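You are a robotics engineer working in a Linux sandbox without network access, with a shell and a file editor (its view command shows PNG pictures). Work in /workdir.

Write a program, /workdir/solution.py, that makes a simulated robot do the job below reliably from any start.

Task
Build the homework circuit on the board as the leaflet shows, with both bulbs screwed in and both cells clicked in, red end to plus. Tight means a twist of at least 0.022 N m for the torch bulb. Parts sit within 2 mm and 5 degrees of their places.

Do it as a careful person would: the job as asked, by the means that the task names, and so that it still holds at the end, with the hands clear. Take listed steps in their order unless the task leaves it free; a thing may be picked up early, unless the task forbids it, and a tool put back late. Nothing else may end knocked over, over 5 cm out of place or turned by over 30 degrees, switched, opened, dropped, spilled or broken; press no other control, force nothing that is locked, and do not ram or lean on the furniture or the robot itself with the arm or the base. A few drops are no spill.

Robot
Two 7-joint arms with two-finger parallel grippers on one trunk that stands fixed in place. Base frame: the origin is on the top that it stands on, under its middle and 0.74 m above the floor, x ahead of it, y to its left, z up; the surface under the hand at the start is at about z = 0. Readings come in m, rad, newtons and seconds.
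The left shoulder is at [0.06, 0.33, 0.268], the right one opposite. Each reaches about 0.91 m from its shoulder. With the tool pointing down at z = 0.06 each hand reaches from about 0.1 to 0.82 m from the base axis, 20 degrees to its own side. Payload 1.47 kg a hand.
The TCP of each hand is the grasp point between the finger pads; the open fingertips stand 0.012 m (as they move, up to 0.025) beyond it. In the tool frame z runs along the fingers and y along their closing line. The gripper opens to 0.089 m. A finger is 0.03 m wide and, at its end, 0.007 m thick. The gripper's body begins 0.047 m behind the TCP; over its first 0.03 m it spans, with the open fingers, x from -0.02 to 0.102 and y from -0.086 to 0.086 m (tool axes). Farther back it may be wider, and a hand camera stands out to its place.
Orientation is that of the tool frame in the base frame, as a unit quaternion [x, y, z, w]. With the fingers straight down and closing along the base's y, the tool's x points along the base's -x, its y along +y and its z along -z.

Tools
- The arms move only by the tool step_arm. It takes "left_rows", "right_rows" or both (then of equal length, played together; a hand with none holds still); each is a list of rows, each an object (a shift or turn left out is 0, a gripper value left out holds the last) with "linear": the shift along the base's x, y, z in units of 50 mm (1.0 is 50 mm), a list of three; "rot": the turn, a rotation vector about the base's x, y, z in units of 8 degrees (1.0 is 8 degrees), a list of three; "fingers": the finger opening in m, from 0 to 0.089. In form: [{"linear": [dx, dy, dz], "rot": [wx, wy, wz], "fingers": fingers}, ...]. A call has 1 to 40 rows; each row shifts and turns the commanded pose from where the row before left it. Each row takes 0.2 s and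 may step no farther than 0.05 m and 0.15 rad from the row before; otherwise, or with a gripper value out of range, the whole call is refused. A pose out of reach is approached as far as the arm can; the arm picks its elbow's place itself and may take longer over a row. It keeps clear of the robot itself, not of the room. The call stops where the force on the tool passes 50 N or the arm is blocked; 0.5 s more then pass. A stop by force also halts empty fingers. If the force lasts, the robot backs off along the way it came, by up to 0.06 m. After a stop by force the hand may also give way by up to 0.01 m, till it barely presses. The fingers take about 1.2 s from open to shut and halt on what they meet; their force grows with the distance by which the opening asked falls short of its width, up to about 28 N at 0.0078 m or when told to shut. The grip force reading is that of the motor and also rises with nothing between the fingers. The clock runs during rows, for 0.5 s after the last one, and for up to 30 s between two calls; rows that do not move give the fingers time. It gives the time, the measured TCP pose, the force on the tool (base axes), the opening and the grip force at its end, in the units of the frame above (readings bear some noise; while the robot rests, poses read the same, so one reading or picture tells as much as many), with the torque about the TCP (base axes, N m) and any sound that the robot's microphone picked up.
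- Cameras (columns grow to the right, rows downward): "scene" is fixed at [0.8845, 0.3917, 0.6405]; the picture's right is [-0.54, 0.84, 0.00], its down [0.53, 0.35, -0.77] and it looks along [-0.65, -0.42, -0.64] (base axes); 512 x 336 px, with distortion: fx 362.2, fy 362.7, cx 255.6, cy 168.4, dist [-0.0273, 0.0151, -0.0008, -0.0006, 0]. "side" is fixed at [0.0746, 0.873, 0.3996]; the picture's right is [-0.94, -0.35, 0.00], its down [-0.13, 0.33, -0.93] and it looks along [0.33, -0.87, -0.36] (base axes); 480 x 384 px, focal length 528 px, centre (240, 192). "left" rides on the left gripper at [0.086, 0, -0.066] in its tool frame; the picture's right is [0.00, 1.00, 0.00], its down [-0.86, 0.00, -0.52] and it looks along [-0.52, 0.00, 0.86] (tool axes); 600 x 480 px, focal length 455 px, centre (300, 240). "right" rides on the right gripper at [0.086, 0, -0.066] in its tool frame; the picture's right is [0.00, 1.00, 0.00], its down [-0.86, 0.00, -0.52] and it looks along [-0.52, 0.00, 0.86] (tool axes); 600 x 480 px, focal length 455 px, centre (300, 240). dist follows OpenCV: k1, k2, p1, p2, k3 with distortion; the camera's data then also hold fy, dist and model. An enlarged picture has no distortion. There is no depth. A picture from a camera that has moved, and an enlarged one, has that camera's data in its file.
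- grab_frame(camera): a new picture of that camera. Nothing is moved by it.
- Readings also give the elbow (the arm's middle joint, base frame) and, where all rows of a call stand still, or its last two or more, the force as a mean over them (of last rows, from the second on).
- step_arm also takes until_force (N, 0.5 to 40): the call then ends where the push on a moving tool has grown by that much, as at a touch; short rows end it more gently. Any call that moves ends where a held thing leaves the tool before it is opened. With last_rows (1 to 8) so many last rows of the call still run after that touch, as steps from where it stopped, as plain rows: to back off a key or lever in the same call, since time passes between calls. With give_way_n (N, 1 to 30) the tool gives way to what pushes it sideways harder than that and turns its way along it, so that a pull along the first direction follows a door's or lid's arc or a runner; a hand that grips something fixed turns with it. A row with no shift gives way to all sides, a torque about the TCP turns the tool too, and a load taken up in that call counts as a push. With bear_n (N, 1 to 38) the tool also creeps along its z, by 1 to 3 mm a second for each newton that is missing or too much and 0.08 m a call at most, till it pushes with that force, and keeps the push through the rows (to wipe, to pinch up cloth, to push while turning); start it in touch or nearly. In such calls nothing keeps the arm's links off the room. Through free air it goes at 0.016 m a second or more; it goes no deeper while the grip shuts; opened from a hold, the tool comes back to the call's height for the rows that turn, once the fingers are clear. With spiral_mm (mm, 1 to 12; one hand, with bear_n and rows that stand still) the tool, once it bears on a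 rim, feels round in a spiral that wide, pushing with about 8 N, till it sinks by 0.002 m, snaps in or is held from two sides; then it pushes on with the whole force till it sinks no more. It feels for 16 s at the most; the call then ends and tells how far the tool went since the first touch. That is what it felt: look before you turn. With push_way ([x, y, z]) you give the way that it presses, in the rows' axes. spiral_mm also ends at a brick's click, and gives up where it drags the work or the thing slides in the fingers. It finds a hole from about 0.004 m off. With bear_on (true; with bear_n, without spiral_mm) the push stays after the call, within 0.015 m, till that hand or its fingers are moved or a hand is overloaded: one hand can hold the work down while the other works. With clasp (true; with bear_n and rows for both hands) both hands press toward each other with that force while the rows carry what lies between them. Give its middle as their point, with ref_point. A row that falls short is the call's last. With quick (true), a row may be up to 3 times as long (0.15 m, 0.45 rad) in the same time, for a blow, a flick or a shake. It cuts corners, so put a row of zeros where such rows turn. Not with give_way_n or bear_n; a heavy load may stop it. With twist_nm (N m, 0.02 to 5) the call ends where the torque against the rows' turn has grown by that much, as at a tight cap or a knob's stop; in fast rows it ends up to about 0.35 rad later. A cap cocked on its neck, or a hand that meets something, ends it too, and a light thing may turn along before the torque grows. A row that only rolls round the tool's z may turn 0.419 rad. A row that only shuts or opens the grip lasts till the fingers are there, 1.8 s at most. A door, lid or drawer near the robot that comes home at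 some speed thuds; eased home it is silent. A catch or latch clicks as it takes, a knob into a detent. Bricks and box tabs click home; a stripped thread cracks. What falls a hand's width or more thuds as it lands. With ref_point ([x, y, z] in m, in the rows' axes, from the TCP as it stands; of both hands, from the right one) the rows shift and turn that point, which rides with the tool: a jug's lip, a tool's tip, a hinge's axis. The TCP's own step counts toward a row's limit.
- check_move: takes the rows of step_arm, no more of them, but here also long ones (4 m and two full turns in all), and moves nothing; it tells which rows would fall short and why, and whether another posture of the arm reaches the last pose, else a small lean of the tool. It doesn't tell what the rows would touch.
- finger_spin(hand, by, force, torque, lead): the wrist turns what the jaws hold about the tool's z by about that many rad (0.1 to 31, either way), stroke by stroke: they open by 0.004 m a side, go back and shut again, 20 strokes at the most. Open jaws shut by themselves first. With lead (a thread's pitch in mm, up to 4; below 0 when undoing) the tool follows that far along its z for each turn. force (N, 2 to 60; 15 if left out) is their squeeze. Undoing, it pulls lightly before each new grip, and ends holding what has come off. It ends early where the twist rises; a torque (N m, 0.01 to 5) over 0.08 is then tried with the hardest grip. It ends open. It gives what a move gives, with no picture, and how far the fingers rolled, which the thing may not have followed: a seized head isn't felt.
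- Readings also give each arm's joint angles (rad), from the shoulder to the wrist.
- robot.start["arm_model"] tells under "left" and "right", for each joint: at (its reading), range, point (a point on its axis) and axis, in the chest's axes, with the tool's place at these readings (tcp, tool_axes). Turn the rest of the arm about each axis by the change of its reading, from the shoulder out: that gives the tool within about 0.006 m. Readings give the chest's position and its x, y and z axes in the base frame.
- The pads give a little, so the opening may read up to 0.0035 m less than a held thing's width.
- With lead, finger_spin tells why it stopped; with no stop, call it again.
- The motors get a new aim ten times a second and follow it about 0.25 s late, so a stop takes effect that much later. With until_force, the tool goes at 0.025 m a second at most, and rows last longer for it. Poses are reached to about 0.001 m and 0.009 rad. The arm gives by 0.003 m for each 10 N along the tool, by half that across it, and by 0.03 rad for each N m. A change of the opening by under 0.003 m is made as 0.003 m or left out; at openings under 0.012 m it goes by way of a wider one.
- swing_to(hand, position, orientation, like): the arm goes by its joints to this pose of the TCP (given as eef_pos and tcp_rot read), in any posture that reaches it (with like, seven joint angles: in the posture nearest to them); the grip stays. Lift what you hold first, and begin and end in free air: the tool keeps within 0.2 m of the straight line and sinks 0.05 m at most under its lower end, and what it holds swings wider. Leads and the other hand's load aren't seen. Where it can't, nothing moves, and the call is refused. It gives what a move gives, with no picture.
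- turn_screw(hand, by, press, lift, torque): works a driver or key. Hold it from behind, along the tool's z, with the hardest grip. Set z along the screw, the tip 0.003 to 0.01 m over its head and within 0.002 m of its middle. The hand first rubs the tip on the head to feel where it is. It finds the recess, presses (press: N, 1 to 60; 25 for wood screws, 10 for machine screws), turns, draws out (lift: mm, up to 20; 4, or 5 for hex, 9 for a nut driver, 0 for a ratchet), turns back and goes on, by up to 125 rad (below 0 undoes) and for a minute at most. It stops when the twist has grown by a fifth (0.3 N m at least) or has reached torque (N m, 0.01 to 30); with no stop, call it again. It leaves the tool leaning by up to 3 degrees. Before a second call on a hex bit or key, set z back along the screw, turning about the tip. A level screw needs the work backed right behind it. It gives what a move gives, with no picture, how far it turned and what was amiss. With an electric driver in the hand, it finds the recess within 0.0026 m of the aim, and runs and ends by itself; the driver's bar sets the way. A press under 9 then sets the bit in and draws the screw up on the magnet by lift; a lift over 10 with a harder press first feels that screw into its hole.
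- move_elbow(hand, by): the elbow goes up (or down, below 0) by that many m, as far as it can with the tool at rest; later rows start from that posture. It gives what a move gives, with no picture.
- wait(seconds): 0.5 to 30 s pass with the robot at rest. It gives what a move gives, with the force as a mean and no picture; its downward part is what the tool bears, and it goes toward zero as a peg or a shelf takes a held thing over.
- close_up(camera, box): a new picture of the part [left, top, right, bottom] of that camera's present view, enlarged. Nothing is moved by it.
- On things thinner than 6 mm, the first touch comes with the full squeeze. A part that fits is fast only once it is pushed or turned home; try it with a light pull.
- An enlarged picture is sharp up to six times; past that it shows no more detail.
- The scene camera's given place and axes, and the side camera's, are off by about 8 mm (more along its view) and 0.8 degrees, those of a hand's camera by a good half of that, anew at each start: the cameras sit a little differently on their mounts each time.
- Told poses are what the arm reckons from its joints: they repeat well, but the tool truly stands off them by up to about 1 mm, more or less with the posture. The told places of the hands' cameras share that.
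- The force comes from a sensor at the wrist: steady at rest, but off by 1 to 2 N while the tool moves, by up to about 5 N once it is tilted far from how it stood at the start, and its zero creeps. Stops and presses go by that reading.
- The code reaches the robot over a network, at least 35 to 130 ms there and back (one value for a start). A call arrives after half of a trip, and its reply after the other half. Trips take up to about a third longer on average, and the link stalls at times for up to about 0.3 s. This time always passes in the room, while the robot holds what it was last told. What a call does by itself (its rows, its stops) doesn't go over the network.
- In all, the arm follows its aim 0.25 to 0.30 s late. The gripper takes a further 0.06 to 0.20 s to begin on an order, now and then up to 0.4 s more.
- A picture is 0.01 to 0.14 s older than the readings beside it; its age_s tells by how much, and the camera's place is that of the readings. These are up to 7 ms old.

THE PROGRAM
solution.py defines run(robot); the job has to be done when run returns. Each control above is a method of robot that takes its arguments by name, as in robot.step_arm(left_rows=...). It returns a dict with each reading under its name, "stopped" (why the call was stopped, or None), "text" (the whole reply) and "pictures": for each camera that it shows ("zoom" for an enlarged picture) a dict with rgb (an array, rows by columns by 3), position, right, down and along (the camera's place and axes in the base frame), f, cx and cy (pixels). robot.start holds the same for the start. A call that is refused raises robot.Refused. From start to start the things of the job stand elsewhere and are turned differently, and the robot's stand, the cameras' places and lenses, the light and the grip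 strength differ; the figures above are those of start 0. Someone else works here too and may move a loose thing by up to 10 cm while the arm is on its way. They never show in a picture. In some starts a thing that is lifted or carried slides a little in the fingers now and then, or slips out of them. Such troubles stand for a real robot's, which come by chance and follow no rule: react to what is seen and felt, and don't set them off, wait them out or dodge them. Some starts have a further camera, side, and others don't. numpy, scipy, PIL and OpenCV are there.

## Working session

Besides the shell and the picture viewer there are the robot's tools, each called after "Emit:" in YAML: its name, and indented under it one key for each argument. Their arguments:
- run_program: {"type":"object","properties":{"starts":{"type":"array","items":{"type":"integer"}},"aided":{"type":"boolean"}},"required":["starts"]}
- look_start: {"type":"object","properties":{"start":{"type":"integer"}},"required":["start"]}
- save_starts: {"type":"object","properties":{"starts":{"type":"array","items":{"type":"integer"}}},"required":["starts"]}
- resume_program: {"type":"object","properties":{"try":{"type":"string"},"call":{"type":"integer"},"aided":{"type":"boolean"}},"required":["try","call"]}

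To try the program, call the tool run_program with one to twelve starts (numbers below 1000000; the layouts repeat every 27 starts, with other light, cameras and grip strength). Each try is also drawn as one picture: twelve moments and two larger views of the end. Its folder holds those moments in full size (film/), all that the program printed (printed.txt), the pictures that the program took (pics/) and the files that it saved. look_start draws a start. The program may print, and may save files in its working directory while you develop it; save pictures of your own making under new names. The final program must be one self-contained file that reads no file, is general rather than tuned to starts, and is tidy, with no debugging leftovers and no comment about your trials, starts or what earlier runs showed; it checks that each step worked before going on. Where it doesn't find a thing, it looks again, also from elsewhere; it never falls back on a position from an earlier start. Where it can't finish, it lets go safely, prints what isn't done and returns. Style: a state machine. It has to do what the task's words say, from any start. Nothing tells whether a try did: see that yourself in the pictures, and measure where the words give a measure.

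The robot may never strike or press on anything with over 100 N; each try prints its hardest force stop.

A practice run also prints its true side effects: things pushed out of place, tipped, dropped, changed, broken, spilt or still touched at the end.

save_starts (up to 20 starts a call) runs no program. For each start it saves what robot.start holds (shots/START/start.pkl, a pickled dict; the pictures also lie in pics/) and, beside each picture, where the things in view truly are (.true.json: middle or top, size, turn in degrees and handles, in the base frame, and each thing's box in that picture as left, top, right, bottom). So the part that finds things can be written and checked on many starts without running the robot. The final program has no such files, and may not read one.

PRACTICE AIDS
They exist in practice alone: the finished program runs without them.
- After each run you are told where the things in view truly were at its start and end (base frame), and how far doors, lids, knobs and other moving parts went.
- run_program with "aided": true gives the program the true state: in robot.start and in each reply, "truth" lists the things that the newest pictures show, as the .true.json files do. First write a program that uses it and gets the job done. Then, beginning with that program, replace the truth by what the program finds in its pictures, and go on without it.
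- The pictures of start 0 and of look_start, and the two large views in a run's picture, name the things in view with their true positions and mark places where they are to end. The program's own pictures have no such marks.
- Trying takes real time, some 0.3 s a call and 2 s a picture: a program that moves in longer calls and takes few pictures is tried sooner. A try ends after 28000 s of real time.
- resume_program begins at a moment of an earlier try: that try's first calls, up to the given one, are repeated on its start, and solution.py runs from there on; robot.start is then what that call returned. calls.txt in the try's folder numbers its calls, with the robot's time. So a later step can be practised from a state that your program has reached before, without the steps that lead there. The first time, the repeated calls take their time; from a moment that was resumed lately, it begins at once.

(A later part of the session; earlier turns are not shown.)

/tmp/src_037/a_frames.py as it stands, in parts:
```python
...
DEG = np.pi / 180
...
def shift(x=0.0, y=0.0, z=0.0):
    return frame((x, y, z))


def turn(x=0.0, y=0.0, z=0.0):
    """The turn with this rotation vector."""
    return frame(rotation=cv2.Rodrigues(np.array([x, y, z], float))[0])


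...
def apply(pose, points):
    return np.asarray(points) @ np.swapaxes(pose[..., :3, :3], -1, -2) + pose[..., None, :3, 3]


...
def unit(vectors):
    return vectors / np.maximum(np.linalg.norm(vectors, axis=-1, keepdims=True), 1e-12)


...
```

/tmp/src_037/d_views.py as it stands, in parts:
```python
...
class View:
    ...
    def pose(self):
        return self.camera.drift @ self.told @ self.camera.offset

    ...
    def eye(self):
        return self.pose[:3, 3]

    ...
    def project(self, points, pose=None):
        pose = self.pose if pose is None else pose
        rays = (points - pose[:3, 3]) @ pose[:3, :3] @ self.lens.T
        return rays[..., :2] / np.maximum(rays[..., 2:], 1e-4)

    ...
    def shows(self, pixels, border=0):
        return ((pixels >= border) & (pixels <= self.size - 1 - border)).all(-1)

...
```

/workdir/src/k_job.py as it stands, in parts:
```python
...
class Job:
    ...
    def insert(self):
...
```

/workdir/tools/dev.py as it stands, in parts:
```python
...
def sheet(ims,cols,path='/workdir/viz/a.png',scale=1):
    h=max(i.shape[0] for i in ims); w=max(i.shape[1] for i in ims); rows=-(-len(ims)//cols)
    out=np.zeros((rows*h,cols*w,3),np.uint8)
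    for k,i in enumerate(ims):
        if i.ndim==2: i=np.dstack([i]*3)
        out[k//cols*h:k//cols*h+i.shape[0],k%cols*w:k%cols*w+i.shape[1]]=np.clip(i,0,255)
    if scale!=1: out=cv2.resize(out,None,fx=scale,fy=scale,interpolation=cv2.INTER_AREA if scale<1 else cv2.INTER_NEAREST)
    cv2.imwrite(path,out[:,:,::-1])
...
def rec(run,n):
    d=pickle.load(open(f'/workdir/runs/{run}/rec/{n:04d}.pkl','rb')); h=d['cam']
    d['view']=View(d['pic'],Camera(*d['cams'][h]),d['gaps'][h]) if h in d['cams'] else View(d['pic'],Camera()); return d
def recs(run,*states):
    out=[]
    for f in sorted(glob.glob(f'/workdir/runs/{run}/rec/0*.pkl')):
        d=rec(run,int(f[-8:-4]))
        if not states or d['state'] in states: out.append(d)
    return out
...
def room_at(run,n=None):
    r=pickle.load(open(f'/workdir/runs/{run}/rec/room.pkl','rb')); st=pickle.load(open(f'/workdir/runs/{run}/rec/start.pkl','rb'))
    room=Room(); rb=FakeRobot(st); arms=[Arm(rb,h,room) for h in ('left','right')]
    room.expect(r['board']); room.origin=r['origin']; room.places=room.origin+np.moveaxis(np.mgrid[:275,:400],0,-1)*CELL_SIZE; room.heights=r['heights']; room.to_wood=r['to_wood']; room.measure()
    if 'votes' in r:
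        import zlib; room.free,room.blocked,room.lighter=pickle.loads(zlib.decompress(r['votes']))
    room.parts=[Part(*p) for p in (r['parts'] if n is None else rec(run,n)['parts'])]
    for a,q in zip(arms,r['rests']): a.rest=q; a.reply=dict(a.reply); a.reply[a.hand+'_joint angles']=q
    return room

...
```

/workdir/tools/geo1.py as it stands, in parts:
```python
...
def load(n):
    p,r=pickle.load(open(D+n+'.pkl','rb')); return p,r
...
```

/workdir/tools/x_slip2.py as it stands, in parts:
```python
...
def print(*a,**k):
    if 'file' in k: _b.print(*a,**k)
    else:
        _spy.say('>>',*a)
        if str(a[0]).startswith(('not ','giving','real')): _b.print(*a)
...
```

```bash
cd /workdir; for r in 156 159 162; do echo "--- $r"; grep -n -B7 -A1 "^>> \(the fingers\|the bulb is\|approach\)" runs/037_start$r/log.txt | cut -c1-200; done
```

```text
--- 156
123-192 grab_frame left
124-   part holder hits 104/110 sure 0.95 moved [-0.2  0.1 -0. ] [ 0.  -0.   0.1]
125-== grasp t=339
126-193 step_arm l 2  [0.2191, 0.0148, 0.0841] F [0.1, 0.1, -0.4] gap 0.0273 0.1 
127-194 step_arm l 15 {'until_force': 4.0} [0.2188, 0.0148, 0.0302] F [0.2, -0.1, -0.2] gap 0.0273 0.1 
128-195 step_arm l 1  [0.2187, 0.0148, 0.0301] F [0.1, 0.0, -0.2] gap 0.0066 0.0 
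129-196 step_arm l 2  [0.2187, 0.0148, 0.0301] F [0.0, -0.2, -0.2] gap 0.0066 0.0 
130:>> the fingers did not get hold of the holder
131-197 step_arm l 1  [0.2187, 0.0148, 0.0301] F [0.1, -0.1, 0.0] gap 0.0269 0.1 
--
473-493 step_arm r 1  [0.1239, -0.7039, 0.3994] F [0.0, -0.4, -0.3] gap 0.0589 0.0 
474-494 step_arm r 2  [0.1241, -0.7039, 0.3994] F [0.0, -0.4, -0.4] gap 0.0589 0.1 
475-503 grab_frame right
476-   part cell hits 46/64 sure 0.72 moved [ 0.7 -0.1 -0. ] [-0.  -0.   0.9]
477-== grasp t=882
478-504 step_arm r 2  [0.376, 0.1059, 0.0841] F [-0.4, -1.5, -0.8] gap 0.0589 0.0 
479-505 step_arm r 15 {'until_force': 4.0} [0.3758, 0.1074, 0.0348] F [-0.4, 1.1, -1.6] gap 0.0589 0.0 stopped in row 14 (right hand): the force on the tool changed by as much as was asked; the comman
480:>> the fingers did not get hold of the cell
481-506 step_arm r 1  [0.3758, 0.1074, 0.0349] F [-0.5, 1.2, -1.7] gap 0.0589 0.0 
--- 159
384-414 grab_frame left
385-   part cell hits 57/59 sure 0.97 moved [ 0.5  0.4 -0. ] [-0.  -0.   0.6]
386-== grasp t=690
387-415 step_arm l 2  [0.1332, -0.0753, 0.0826] F [-0.4, -0.1, 0.1] gap 0.0232 0.0 
388-416 step_arm l 15 {'until_force': 4.0} [0.1331, -0.0758, 0.0282] F [-0.3, -0.1, 0.1] gap 0.0232 0.1 
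389-417 step_arm l 1  [0.1332, -0.0758, 0.0282] F [-0.3, -0.1, 0.2] gap 0.0025 0.1 
390-418 step_arm l 2  [0.1332, -0.0759, 0.0282] F [-0.4, 0.0, 0.1] gap 0.0025 0.2 
391:>> the fingers did not get hold of the cell
392-419 step_arm l 1  [0.1332, -0.0759, 0.0282] F [-0.4, -0.1, 0.2] gap 0.0225 0.1 
--- 162
505-540 step_arm l 7  [0.454, -0.0287, 0.0831] F [0.3, 0.8, -0.1] gap 0.0385 0.0 
506-== choose t=943
507-== approach t=943 bulb left Grip(yaw=180, lean=50, offset=0.0, shallow=False, room=0.0045) slot cost 2.2 [ 0.46  -0.04   0.008] -> [0.315 0.02  0.048]
508-541 step_arm l 1  [0.4539, -0.0288, 0.0829] F [0.2, 0.8, -0.1] gap 0.0244 0.0 
509-542 step_arm l 2  [0.4539, -0.0288, 0.0829] F [0.3, 0.7, 0.0] gap 0.0244 0.1 
510-548 grab_frame left
511-   part bulb hits 14/47 sure 0.10 moved [-0.3  3.   0. ] [ -0.   -0.  -19.2]
512:>> the bulb is not where it was
513-== search t=955
--
529-== approach t=1018 bulb left Grip(yaw=180, lean=60, offset=0.0, shallow=False, room=0.0045) slot cost 4.5 [ 0.456 -0.038  0.007] -> [0.315 0.02  0.048]
530-583 step_arm l 1  [0.135, 0.7032, 0.3977] F [0.1, 1.0, 0.0] gap 0.0244 0.1 
531-584 step_arm l 2  [0.135, 0.7032, 0.3977] F [0.1, 1.0, 0.1] gap 0.0244 0.1 
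532-586 swing r [ 0.543 -0.329  0.321] self [0.183, 0.289] dq 0.18
533-590 swing l [0.487 0.474 0.328] self [0.182, 0.3] dq 0.22
534-596 grab_frame left
535-   part bulb hits 45/45 sure 1.00 moved [ 0.3 -0.4  0. ] [-0.  -0.  -0.5]
536:>> approach: there is no room for the fingers at the bulb
537-== recover t=1047
```

View /workdir/runs/037_start162/film.png

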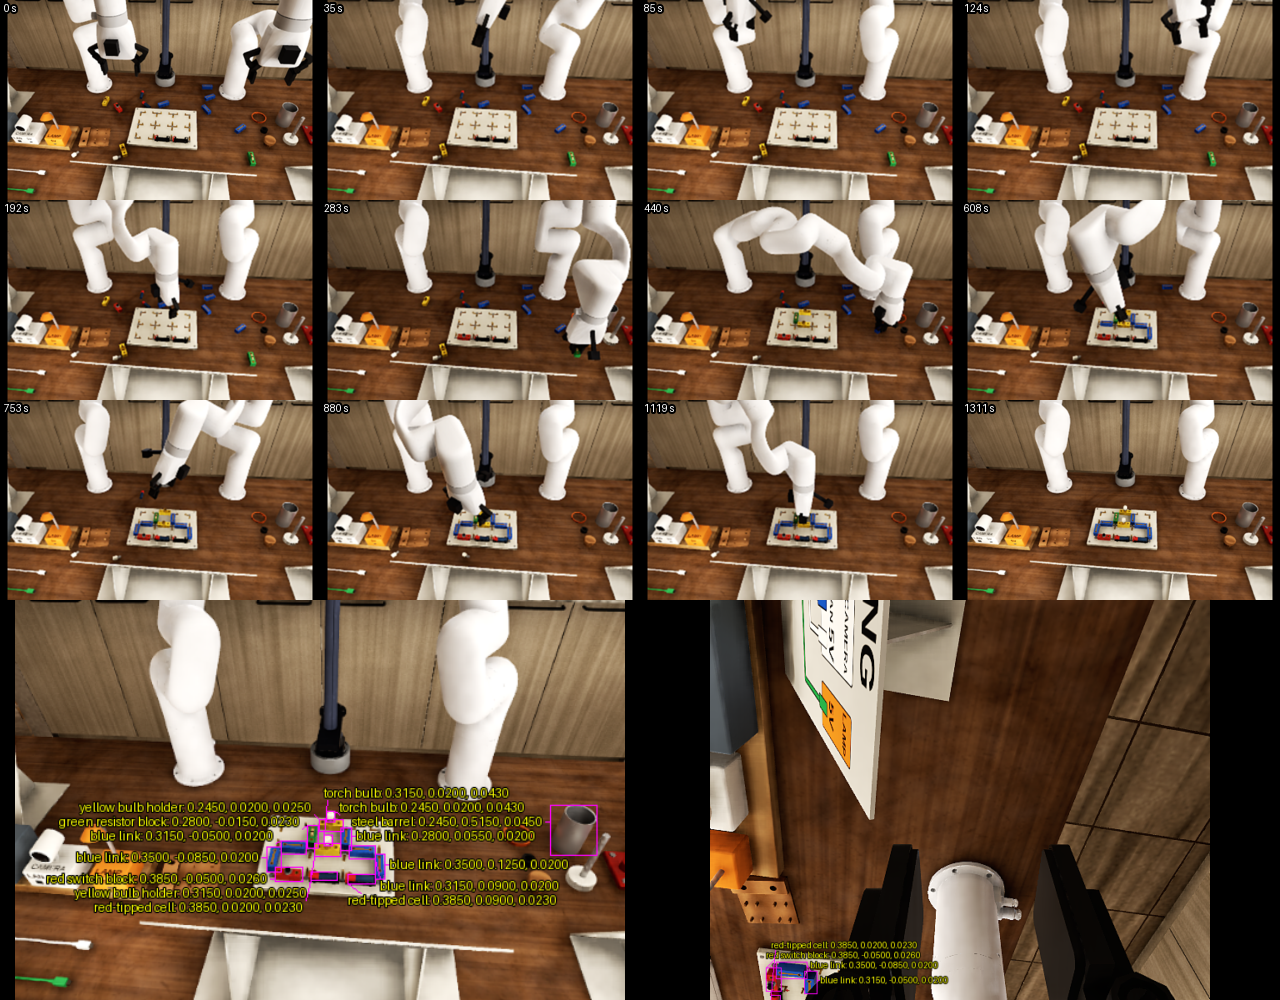

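```bash
cd /workdir; for r in 156 159; do echo "--- $r"; grep -n "^== approach\|^>>" runs/037_start$r/log.txt | grep -B1 -A2 ">>" | cut -c1-190; done; sed -n 485,505p runs/037_start162/log.txt | cut -c1-190
```

```text
--- 156
120:== approach t=331 holder left Grip(yaw=180, lean=0, offset=0.0, shallow=False, room=0.0045) slot cost 1.4 [0.219 0.014 0.008] -> [0.315 0.42  0.02 ]
130:>> the fingers did not get hold of the holder
148:== approach t=389 holder left Grip(yaw=180, lean=0, offset=0.0, shallow=False, room=0.0045) slot cost 1.3 [0.302 0.017 0.008] -> [0.315 0.42  0.02 ]
184:== approach t=447 holder left Grip(yaw=0, lean=-30, offset=0.0, shallow=False, room=0.0045) slot cost 2.3 [0.311 0.103 0.008] -> [0.245 0.42  0.02 ]
--
472:== approach t=862 cell right Grip(yaw=270, lean=30, offset=0.0, shallow=False, room=0.0045) TABLE cost 3.6 [0.376 0.105 0.007] -> [0.3   0.18  0.007]
480:>> the fingers did not get hold of the cell
497:== approach t=932 cell right Grip(yaw=90, lean=-15, offset=0.0, shallow=False, room=0.0045) TABLE cost 3.7 [0.376 0.105 0.007] -> [0.32  0.24  0.007]
518:== approach t=974 cell left Grip(yaw=0, lean=0, offset=0.0, shallow=False, room=0.0045) slot cost 2.8 [0.32  0.24  0.007] -> [0.385 0.49  0.023]
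--
637:== approach t=1244 bulb left Grip(yaw=180, lean=55, offset=0.0, shallow=False, room=0.0045) slot cost 2.2 [0.34  0.6   0.008] -> [0.245 0.42  0.048]
698:>> real 1377 s, 738 calls, 123 pictures
--- 159
381:== approach t=681 cell left Grip(yaw=0, lean=0, offset=0.0, shallow=False, room=0.0045) slot cost 1.2 [ 0.134 -0.077  0.007] -> [0.385 0.02  0.023]
391:>> the fingers did not get hold of the cell
410:== approach t=740 cell left Grip(yaw=180, lean=0, offset=0.0, shallow=False, room=0.0045) slot cost 1.1 [ 0.186 -0.076  0.007] -> [0.385 0.02  0.023]
455:== approach t=806 cell left Grip(yaw=270, lean=30, offset=0.0, shallow=False, room=0.0045) TABLE cost 2.1 [ 0.213 -0.248  0.007] -> [ 0.28  -0.16   0.007]
--
614:== approach t=1143 bulb right Grip(yaw=180, lean=50, offset=0.0, shallow=False, room=0.0045) slot cost 2.8 [ 0.32  -0.16   0.008] -> [0.245 0.02  0.048]
676:>> real 1301 s, 721 calls, 118 pictures
== choose t=905
== approach t=907 bulb left Grip(yaw=270, lean=0, offset=-0.011, shallow=False, room=0.0045) TABLE cost 1.9 [ 0.479 -0.142  0.007] -> [ 0.46  -0.04   0.008]
519 step_arm l 1  [0.3857, 0.0903, 0.1099] F [0.3, 0.9, -0.1] gap 0.038 0.0 
520 step_arm l 2  [0.3857, 0.0902, 0.11] F [0.3, 0.9, -0.1] gap 0.038 0.1 
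521 swing l [0.42  0.016 0.114] self [0.178, 0.245] dq 0.10
526 grab_frame left
   part bulb hits 46/47 sure 0.98 moved [ 0.3 -0.3  0. ] [-0.  -0.  -0.8]
== grasp t=916
527 step_arm l 2  [0.4673, -0.1405, 0.0827] F [0.2, 0.9, -0.1] gap 0.038 0.1 
528 step_arm l 15 {'until_force': 4.0} [0.4671, -0.1408, 0.0283] F [0.5, 0.6, 0.0] gap 0.038 0.0 
529 step_arm l 1  [0.467, -0.1407, 0.0282] F [0.3, 0.6, 0.2] gap 0.0291 21.1 
530 step_arm l 2  [0.467, -0.1407, 0.0282] F [0.3, 0.6, 0.0] gap 0.0291 17.0 
532 grab_frame left
533 step_arm l 7  [0.4673, -0.1415, 0.084] F [0.2, 0.8, -0.2] gap 0.0291 17.1 
== carry t=927
== lay_down t=930
536 step_arm l 13 {'until_force': 4.0} [0.4536, -0.029, 0.0392] F [0.2, 0.9, 0.0] gap 0.0291 17.2 
537 step_arm l 16 {'until_force': 4.0} [0.4537, -0.0293, 0.0283] F [0.3, 0.9, 0.5] gap 0.0291 16.6 stopped in row 15 (left hand): the force on the tool changed by as much as was asked; the c
538 step_arm l 1  [0.4538, -0.0293, 0.0282] F [0.3, 0.6, -0.1] gap 0.0385 0.1 
539 step_arm l 2  [0.4538, -0.0293, 0.0283] F [0.4, 0.7, 0.0] gap 0.0385 0.1 
540 step_arm l 7  [0.454, -0.0287, 0.0831] F [0.3, 0.8, -0.1] gap 0.0385 0.0 
```

```bash
cd /workdir; ls shots | tr '\n' ' '; python - <<'E'
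import sys; sys.path.insert(0,'/workdir/tools')
from dev import *
best={}
# leaflet pose per layout from the saved starts
leaf={}
for f in glob.glob('/workdir/shots/*/pics/*.true.json'):
    st=int(f.split('/')[3]); t=json.load(open(f)); t=t if isinstance(t,list) else t.get('things',t)
    for x in t:
        if 'leaflet' in x['name']: leaf[st%27]=x
print(len(leaf),list(leaf.values())[0])
E
```

```text
0 1 10 11 12 13 14 15 16 17 18 19 2 20 21 22 23 24 25 26 3 4 5 6 7 8 9 22 {'name': 'circuit leaflet', 'centre': [0.571, -0.057, 0.133], 'size': [0.42, 0.193, 0.265], 'yaw': -91.0, 'tilt': 0, 'foot_top_z': [0.0, 0.265], 'box': [0, 155, 327, 480]}
```

```bash
cd /workdir; cat > /tmp/leaf.py <<'E'
import sys; sys.path.insert(0,'/workdir/tools')
from dev import *
leaf={}
for f in glob.glob('/workdir/shots/*/pics/*.true.json'):
    st=int(f.split('/')[3]); t=json.load(open(f)); t=t if isinstance(t,list) else t.get('things',t)
    for x in t:
        if 'leaflet' in x['name']: leaf[st%27]=x
runs={}
for p in sorted(glob.glob('/workdir/runs/03[457]_*')): runs[int(p.split('start')[1])%27]=p.split('/')[-1]
ims=[]
for L in range(27):
    run=runs[L]; b=pickle.load(open(f'/workdir/runs/{run}/rec/room.pkl','rb'))['board']
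    x=leaf.get(L,{'centre':[.59,b[1,3],.133],'yaw':-90}); P=shift(*x['centre'])@turn(z=(x['yaw']+90)*DEG)
    # plane of the sheet: leaning back
    o=apply(P,[[-0.085,0.21,-0.133],[-0.085,-0.21,-0.133],[-0.0,0.21,0.132],[-0.0,-0.21,0.132]])
    best=(0,None)
    for f in sorted(glob.glob(f'/workdir/runs/{run}/rec/0*.pkl')):
        v=rec(run,int(f[-8:-4]))['view']
        g=np.array([o[0]+(o[1]-o[0])*a+(o[2]-o[0])*c for a in np.linspace(0,1,9) for c in np.linspace(0,1,7)])
        if (((g-v.eye)@v.pose[:3,2])<0.05).any(): continue
        px=v.project(g); sh=v.shows(px).mean(); n=unit(np.cross(o[1]-o[0],o[2]-o[0])); s=sh**2*abs(unit(v.eye-g.mean(0))@n)*(v.eye[0]<.5)
        if s>best[0]: best=(s,v)
    v=best[1]; H=cv2.getPerspectiveTransform(v.project(o).astype(np.float32),np.float32([[10,200],[310,200],[10,10],[310,10]]))
    im=cv2.warpPerspective(v.rgb,H,(320,210)); cv2.putText(im,str(L),(2,16),0,.6,(255,0,0),2); ims.append(im)
sheet(ims,6)
E
python /tmp/leaf.py
```

```text
(no output)
```

View /workdir/viz/a.png

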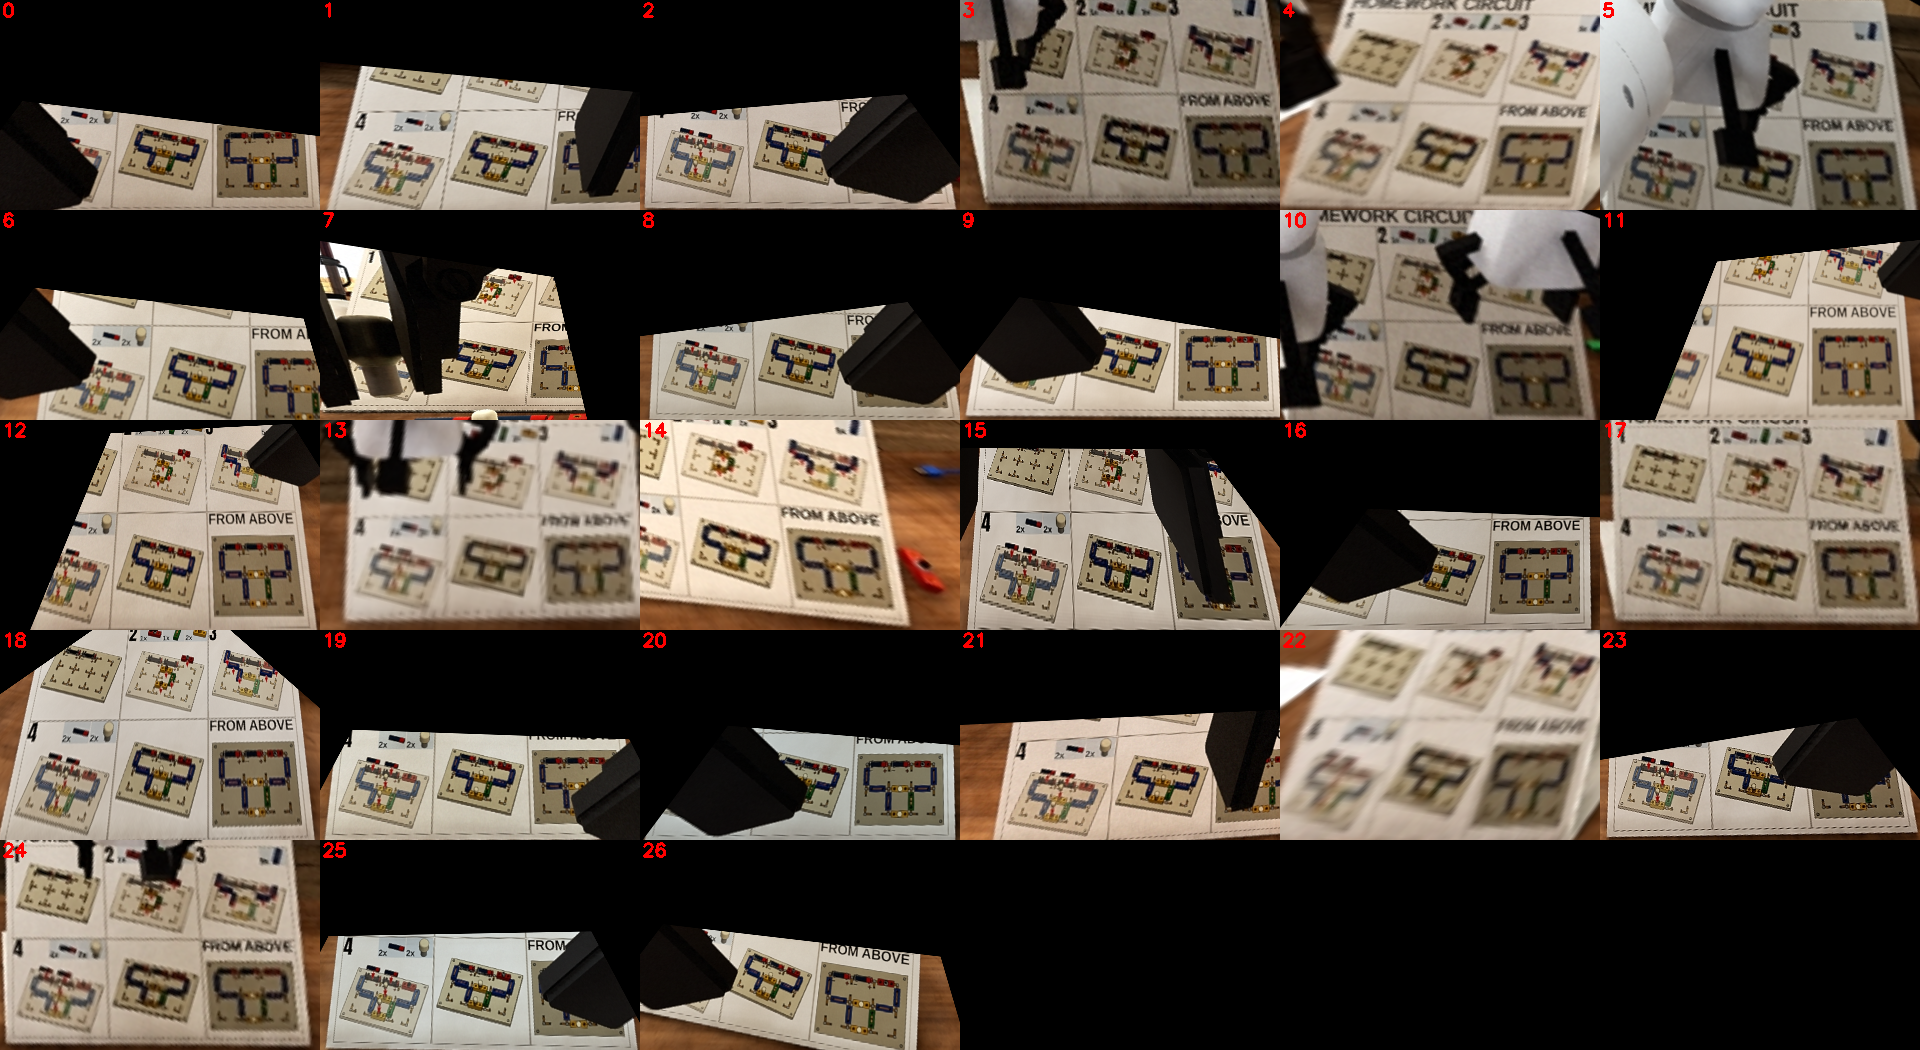

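```bash
cd /workdir; grep -h finger_spin runs/03[47]_*/log.txt | sed 's/.*gap [0-9.]* [0-9.]* //' | sed 's/rolled: \([0-9]*\)\..*/rolled \1/' | sort | uniq -c; grep -h "   height" runs/03[47]_*/log.txt | awk '{print $2, ($3=="None"?"None":int($3*2+100.5)/2-50)}' | sort -k1,1 -k2,2n | uniq -c | awk '{printf "%s:%s x%s; ",$2,$3,$1}'
```

```text
      1 the twist at the wrist rose to the torque asked for fingers rolled 11
     39 the twist at the wrist rose to the torque asked for fingers rolled 12
bulb:-0.5 x4; bulb:0 x26; bulb:None x11; bulb:0.5 x43; bulb:1 x11; cell:-0.5 x5; cell:0 x40; cell:None x2; cell:0.5 x26; cell:1 x10; cell:1.5 x2; cell:2.5 x1; cell:3 x2; cell:4.5 x1; cell:5 x3; cell:5.5 x4; cell:6 x3; holder:-1 x10; holder:-0.5 x48; holder:0 x19; holder:None x2; holder:0.5 x7; link:-2 x2; link:-1.5 x2; link:-1 x75; link:-0.5 x105; link:0 x25; link:None x7; link:0.5 x1; resistor:-1 x9; resistor:-0.5 x22; resistor:0 x9; resistor:0.5 x3; switch:-1.5 x3; switch:-1 x10; switch:-0.5 x22; switch:0 x7; switch:None x4; 
```

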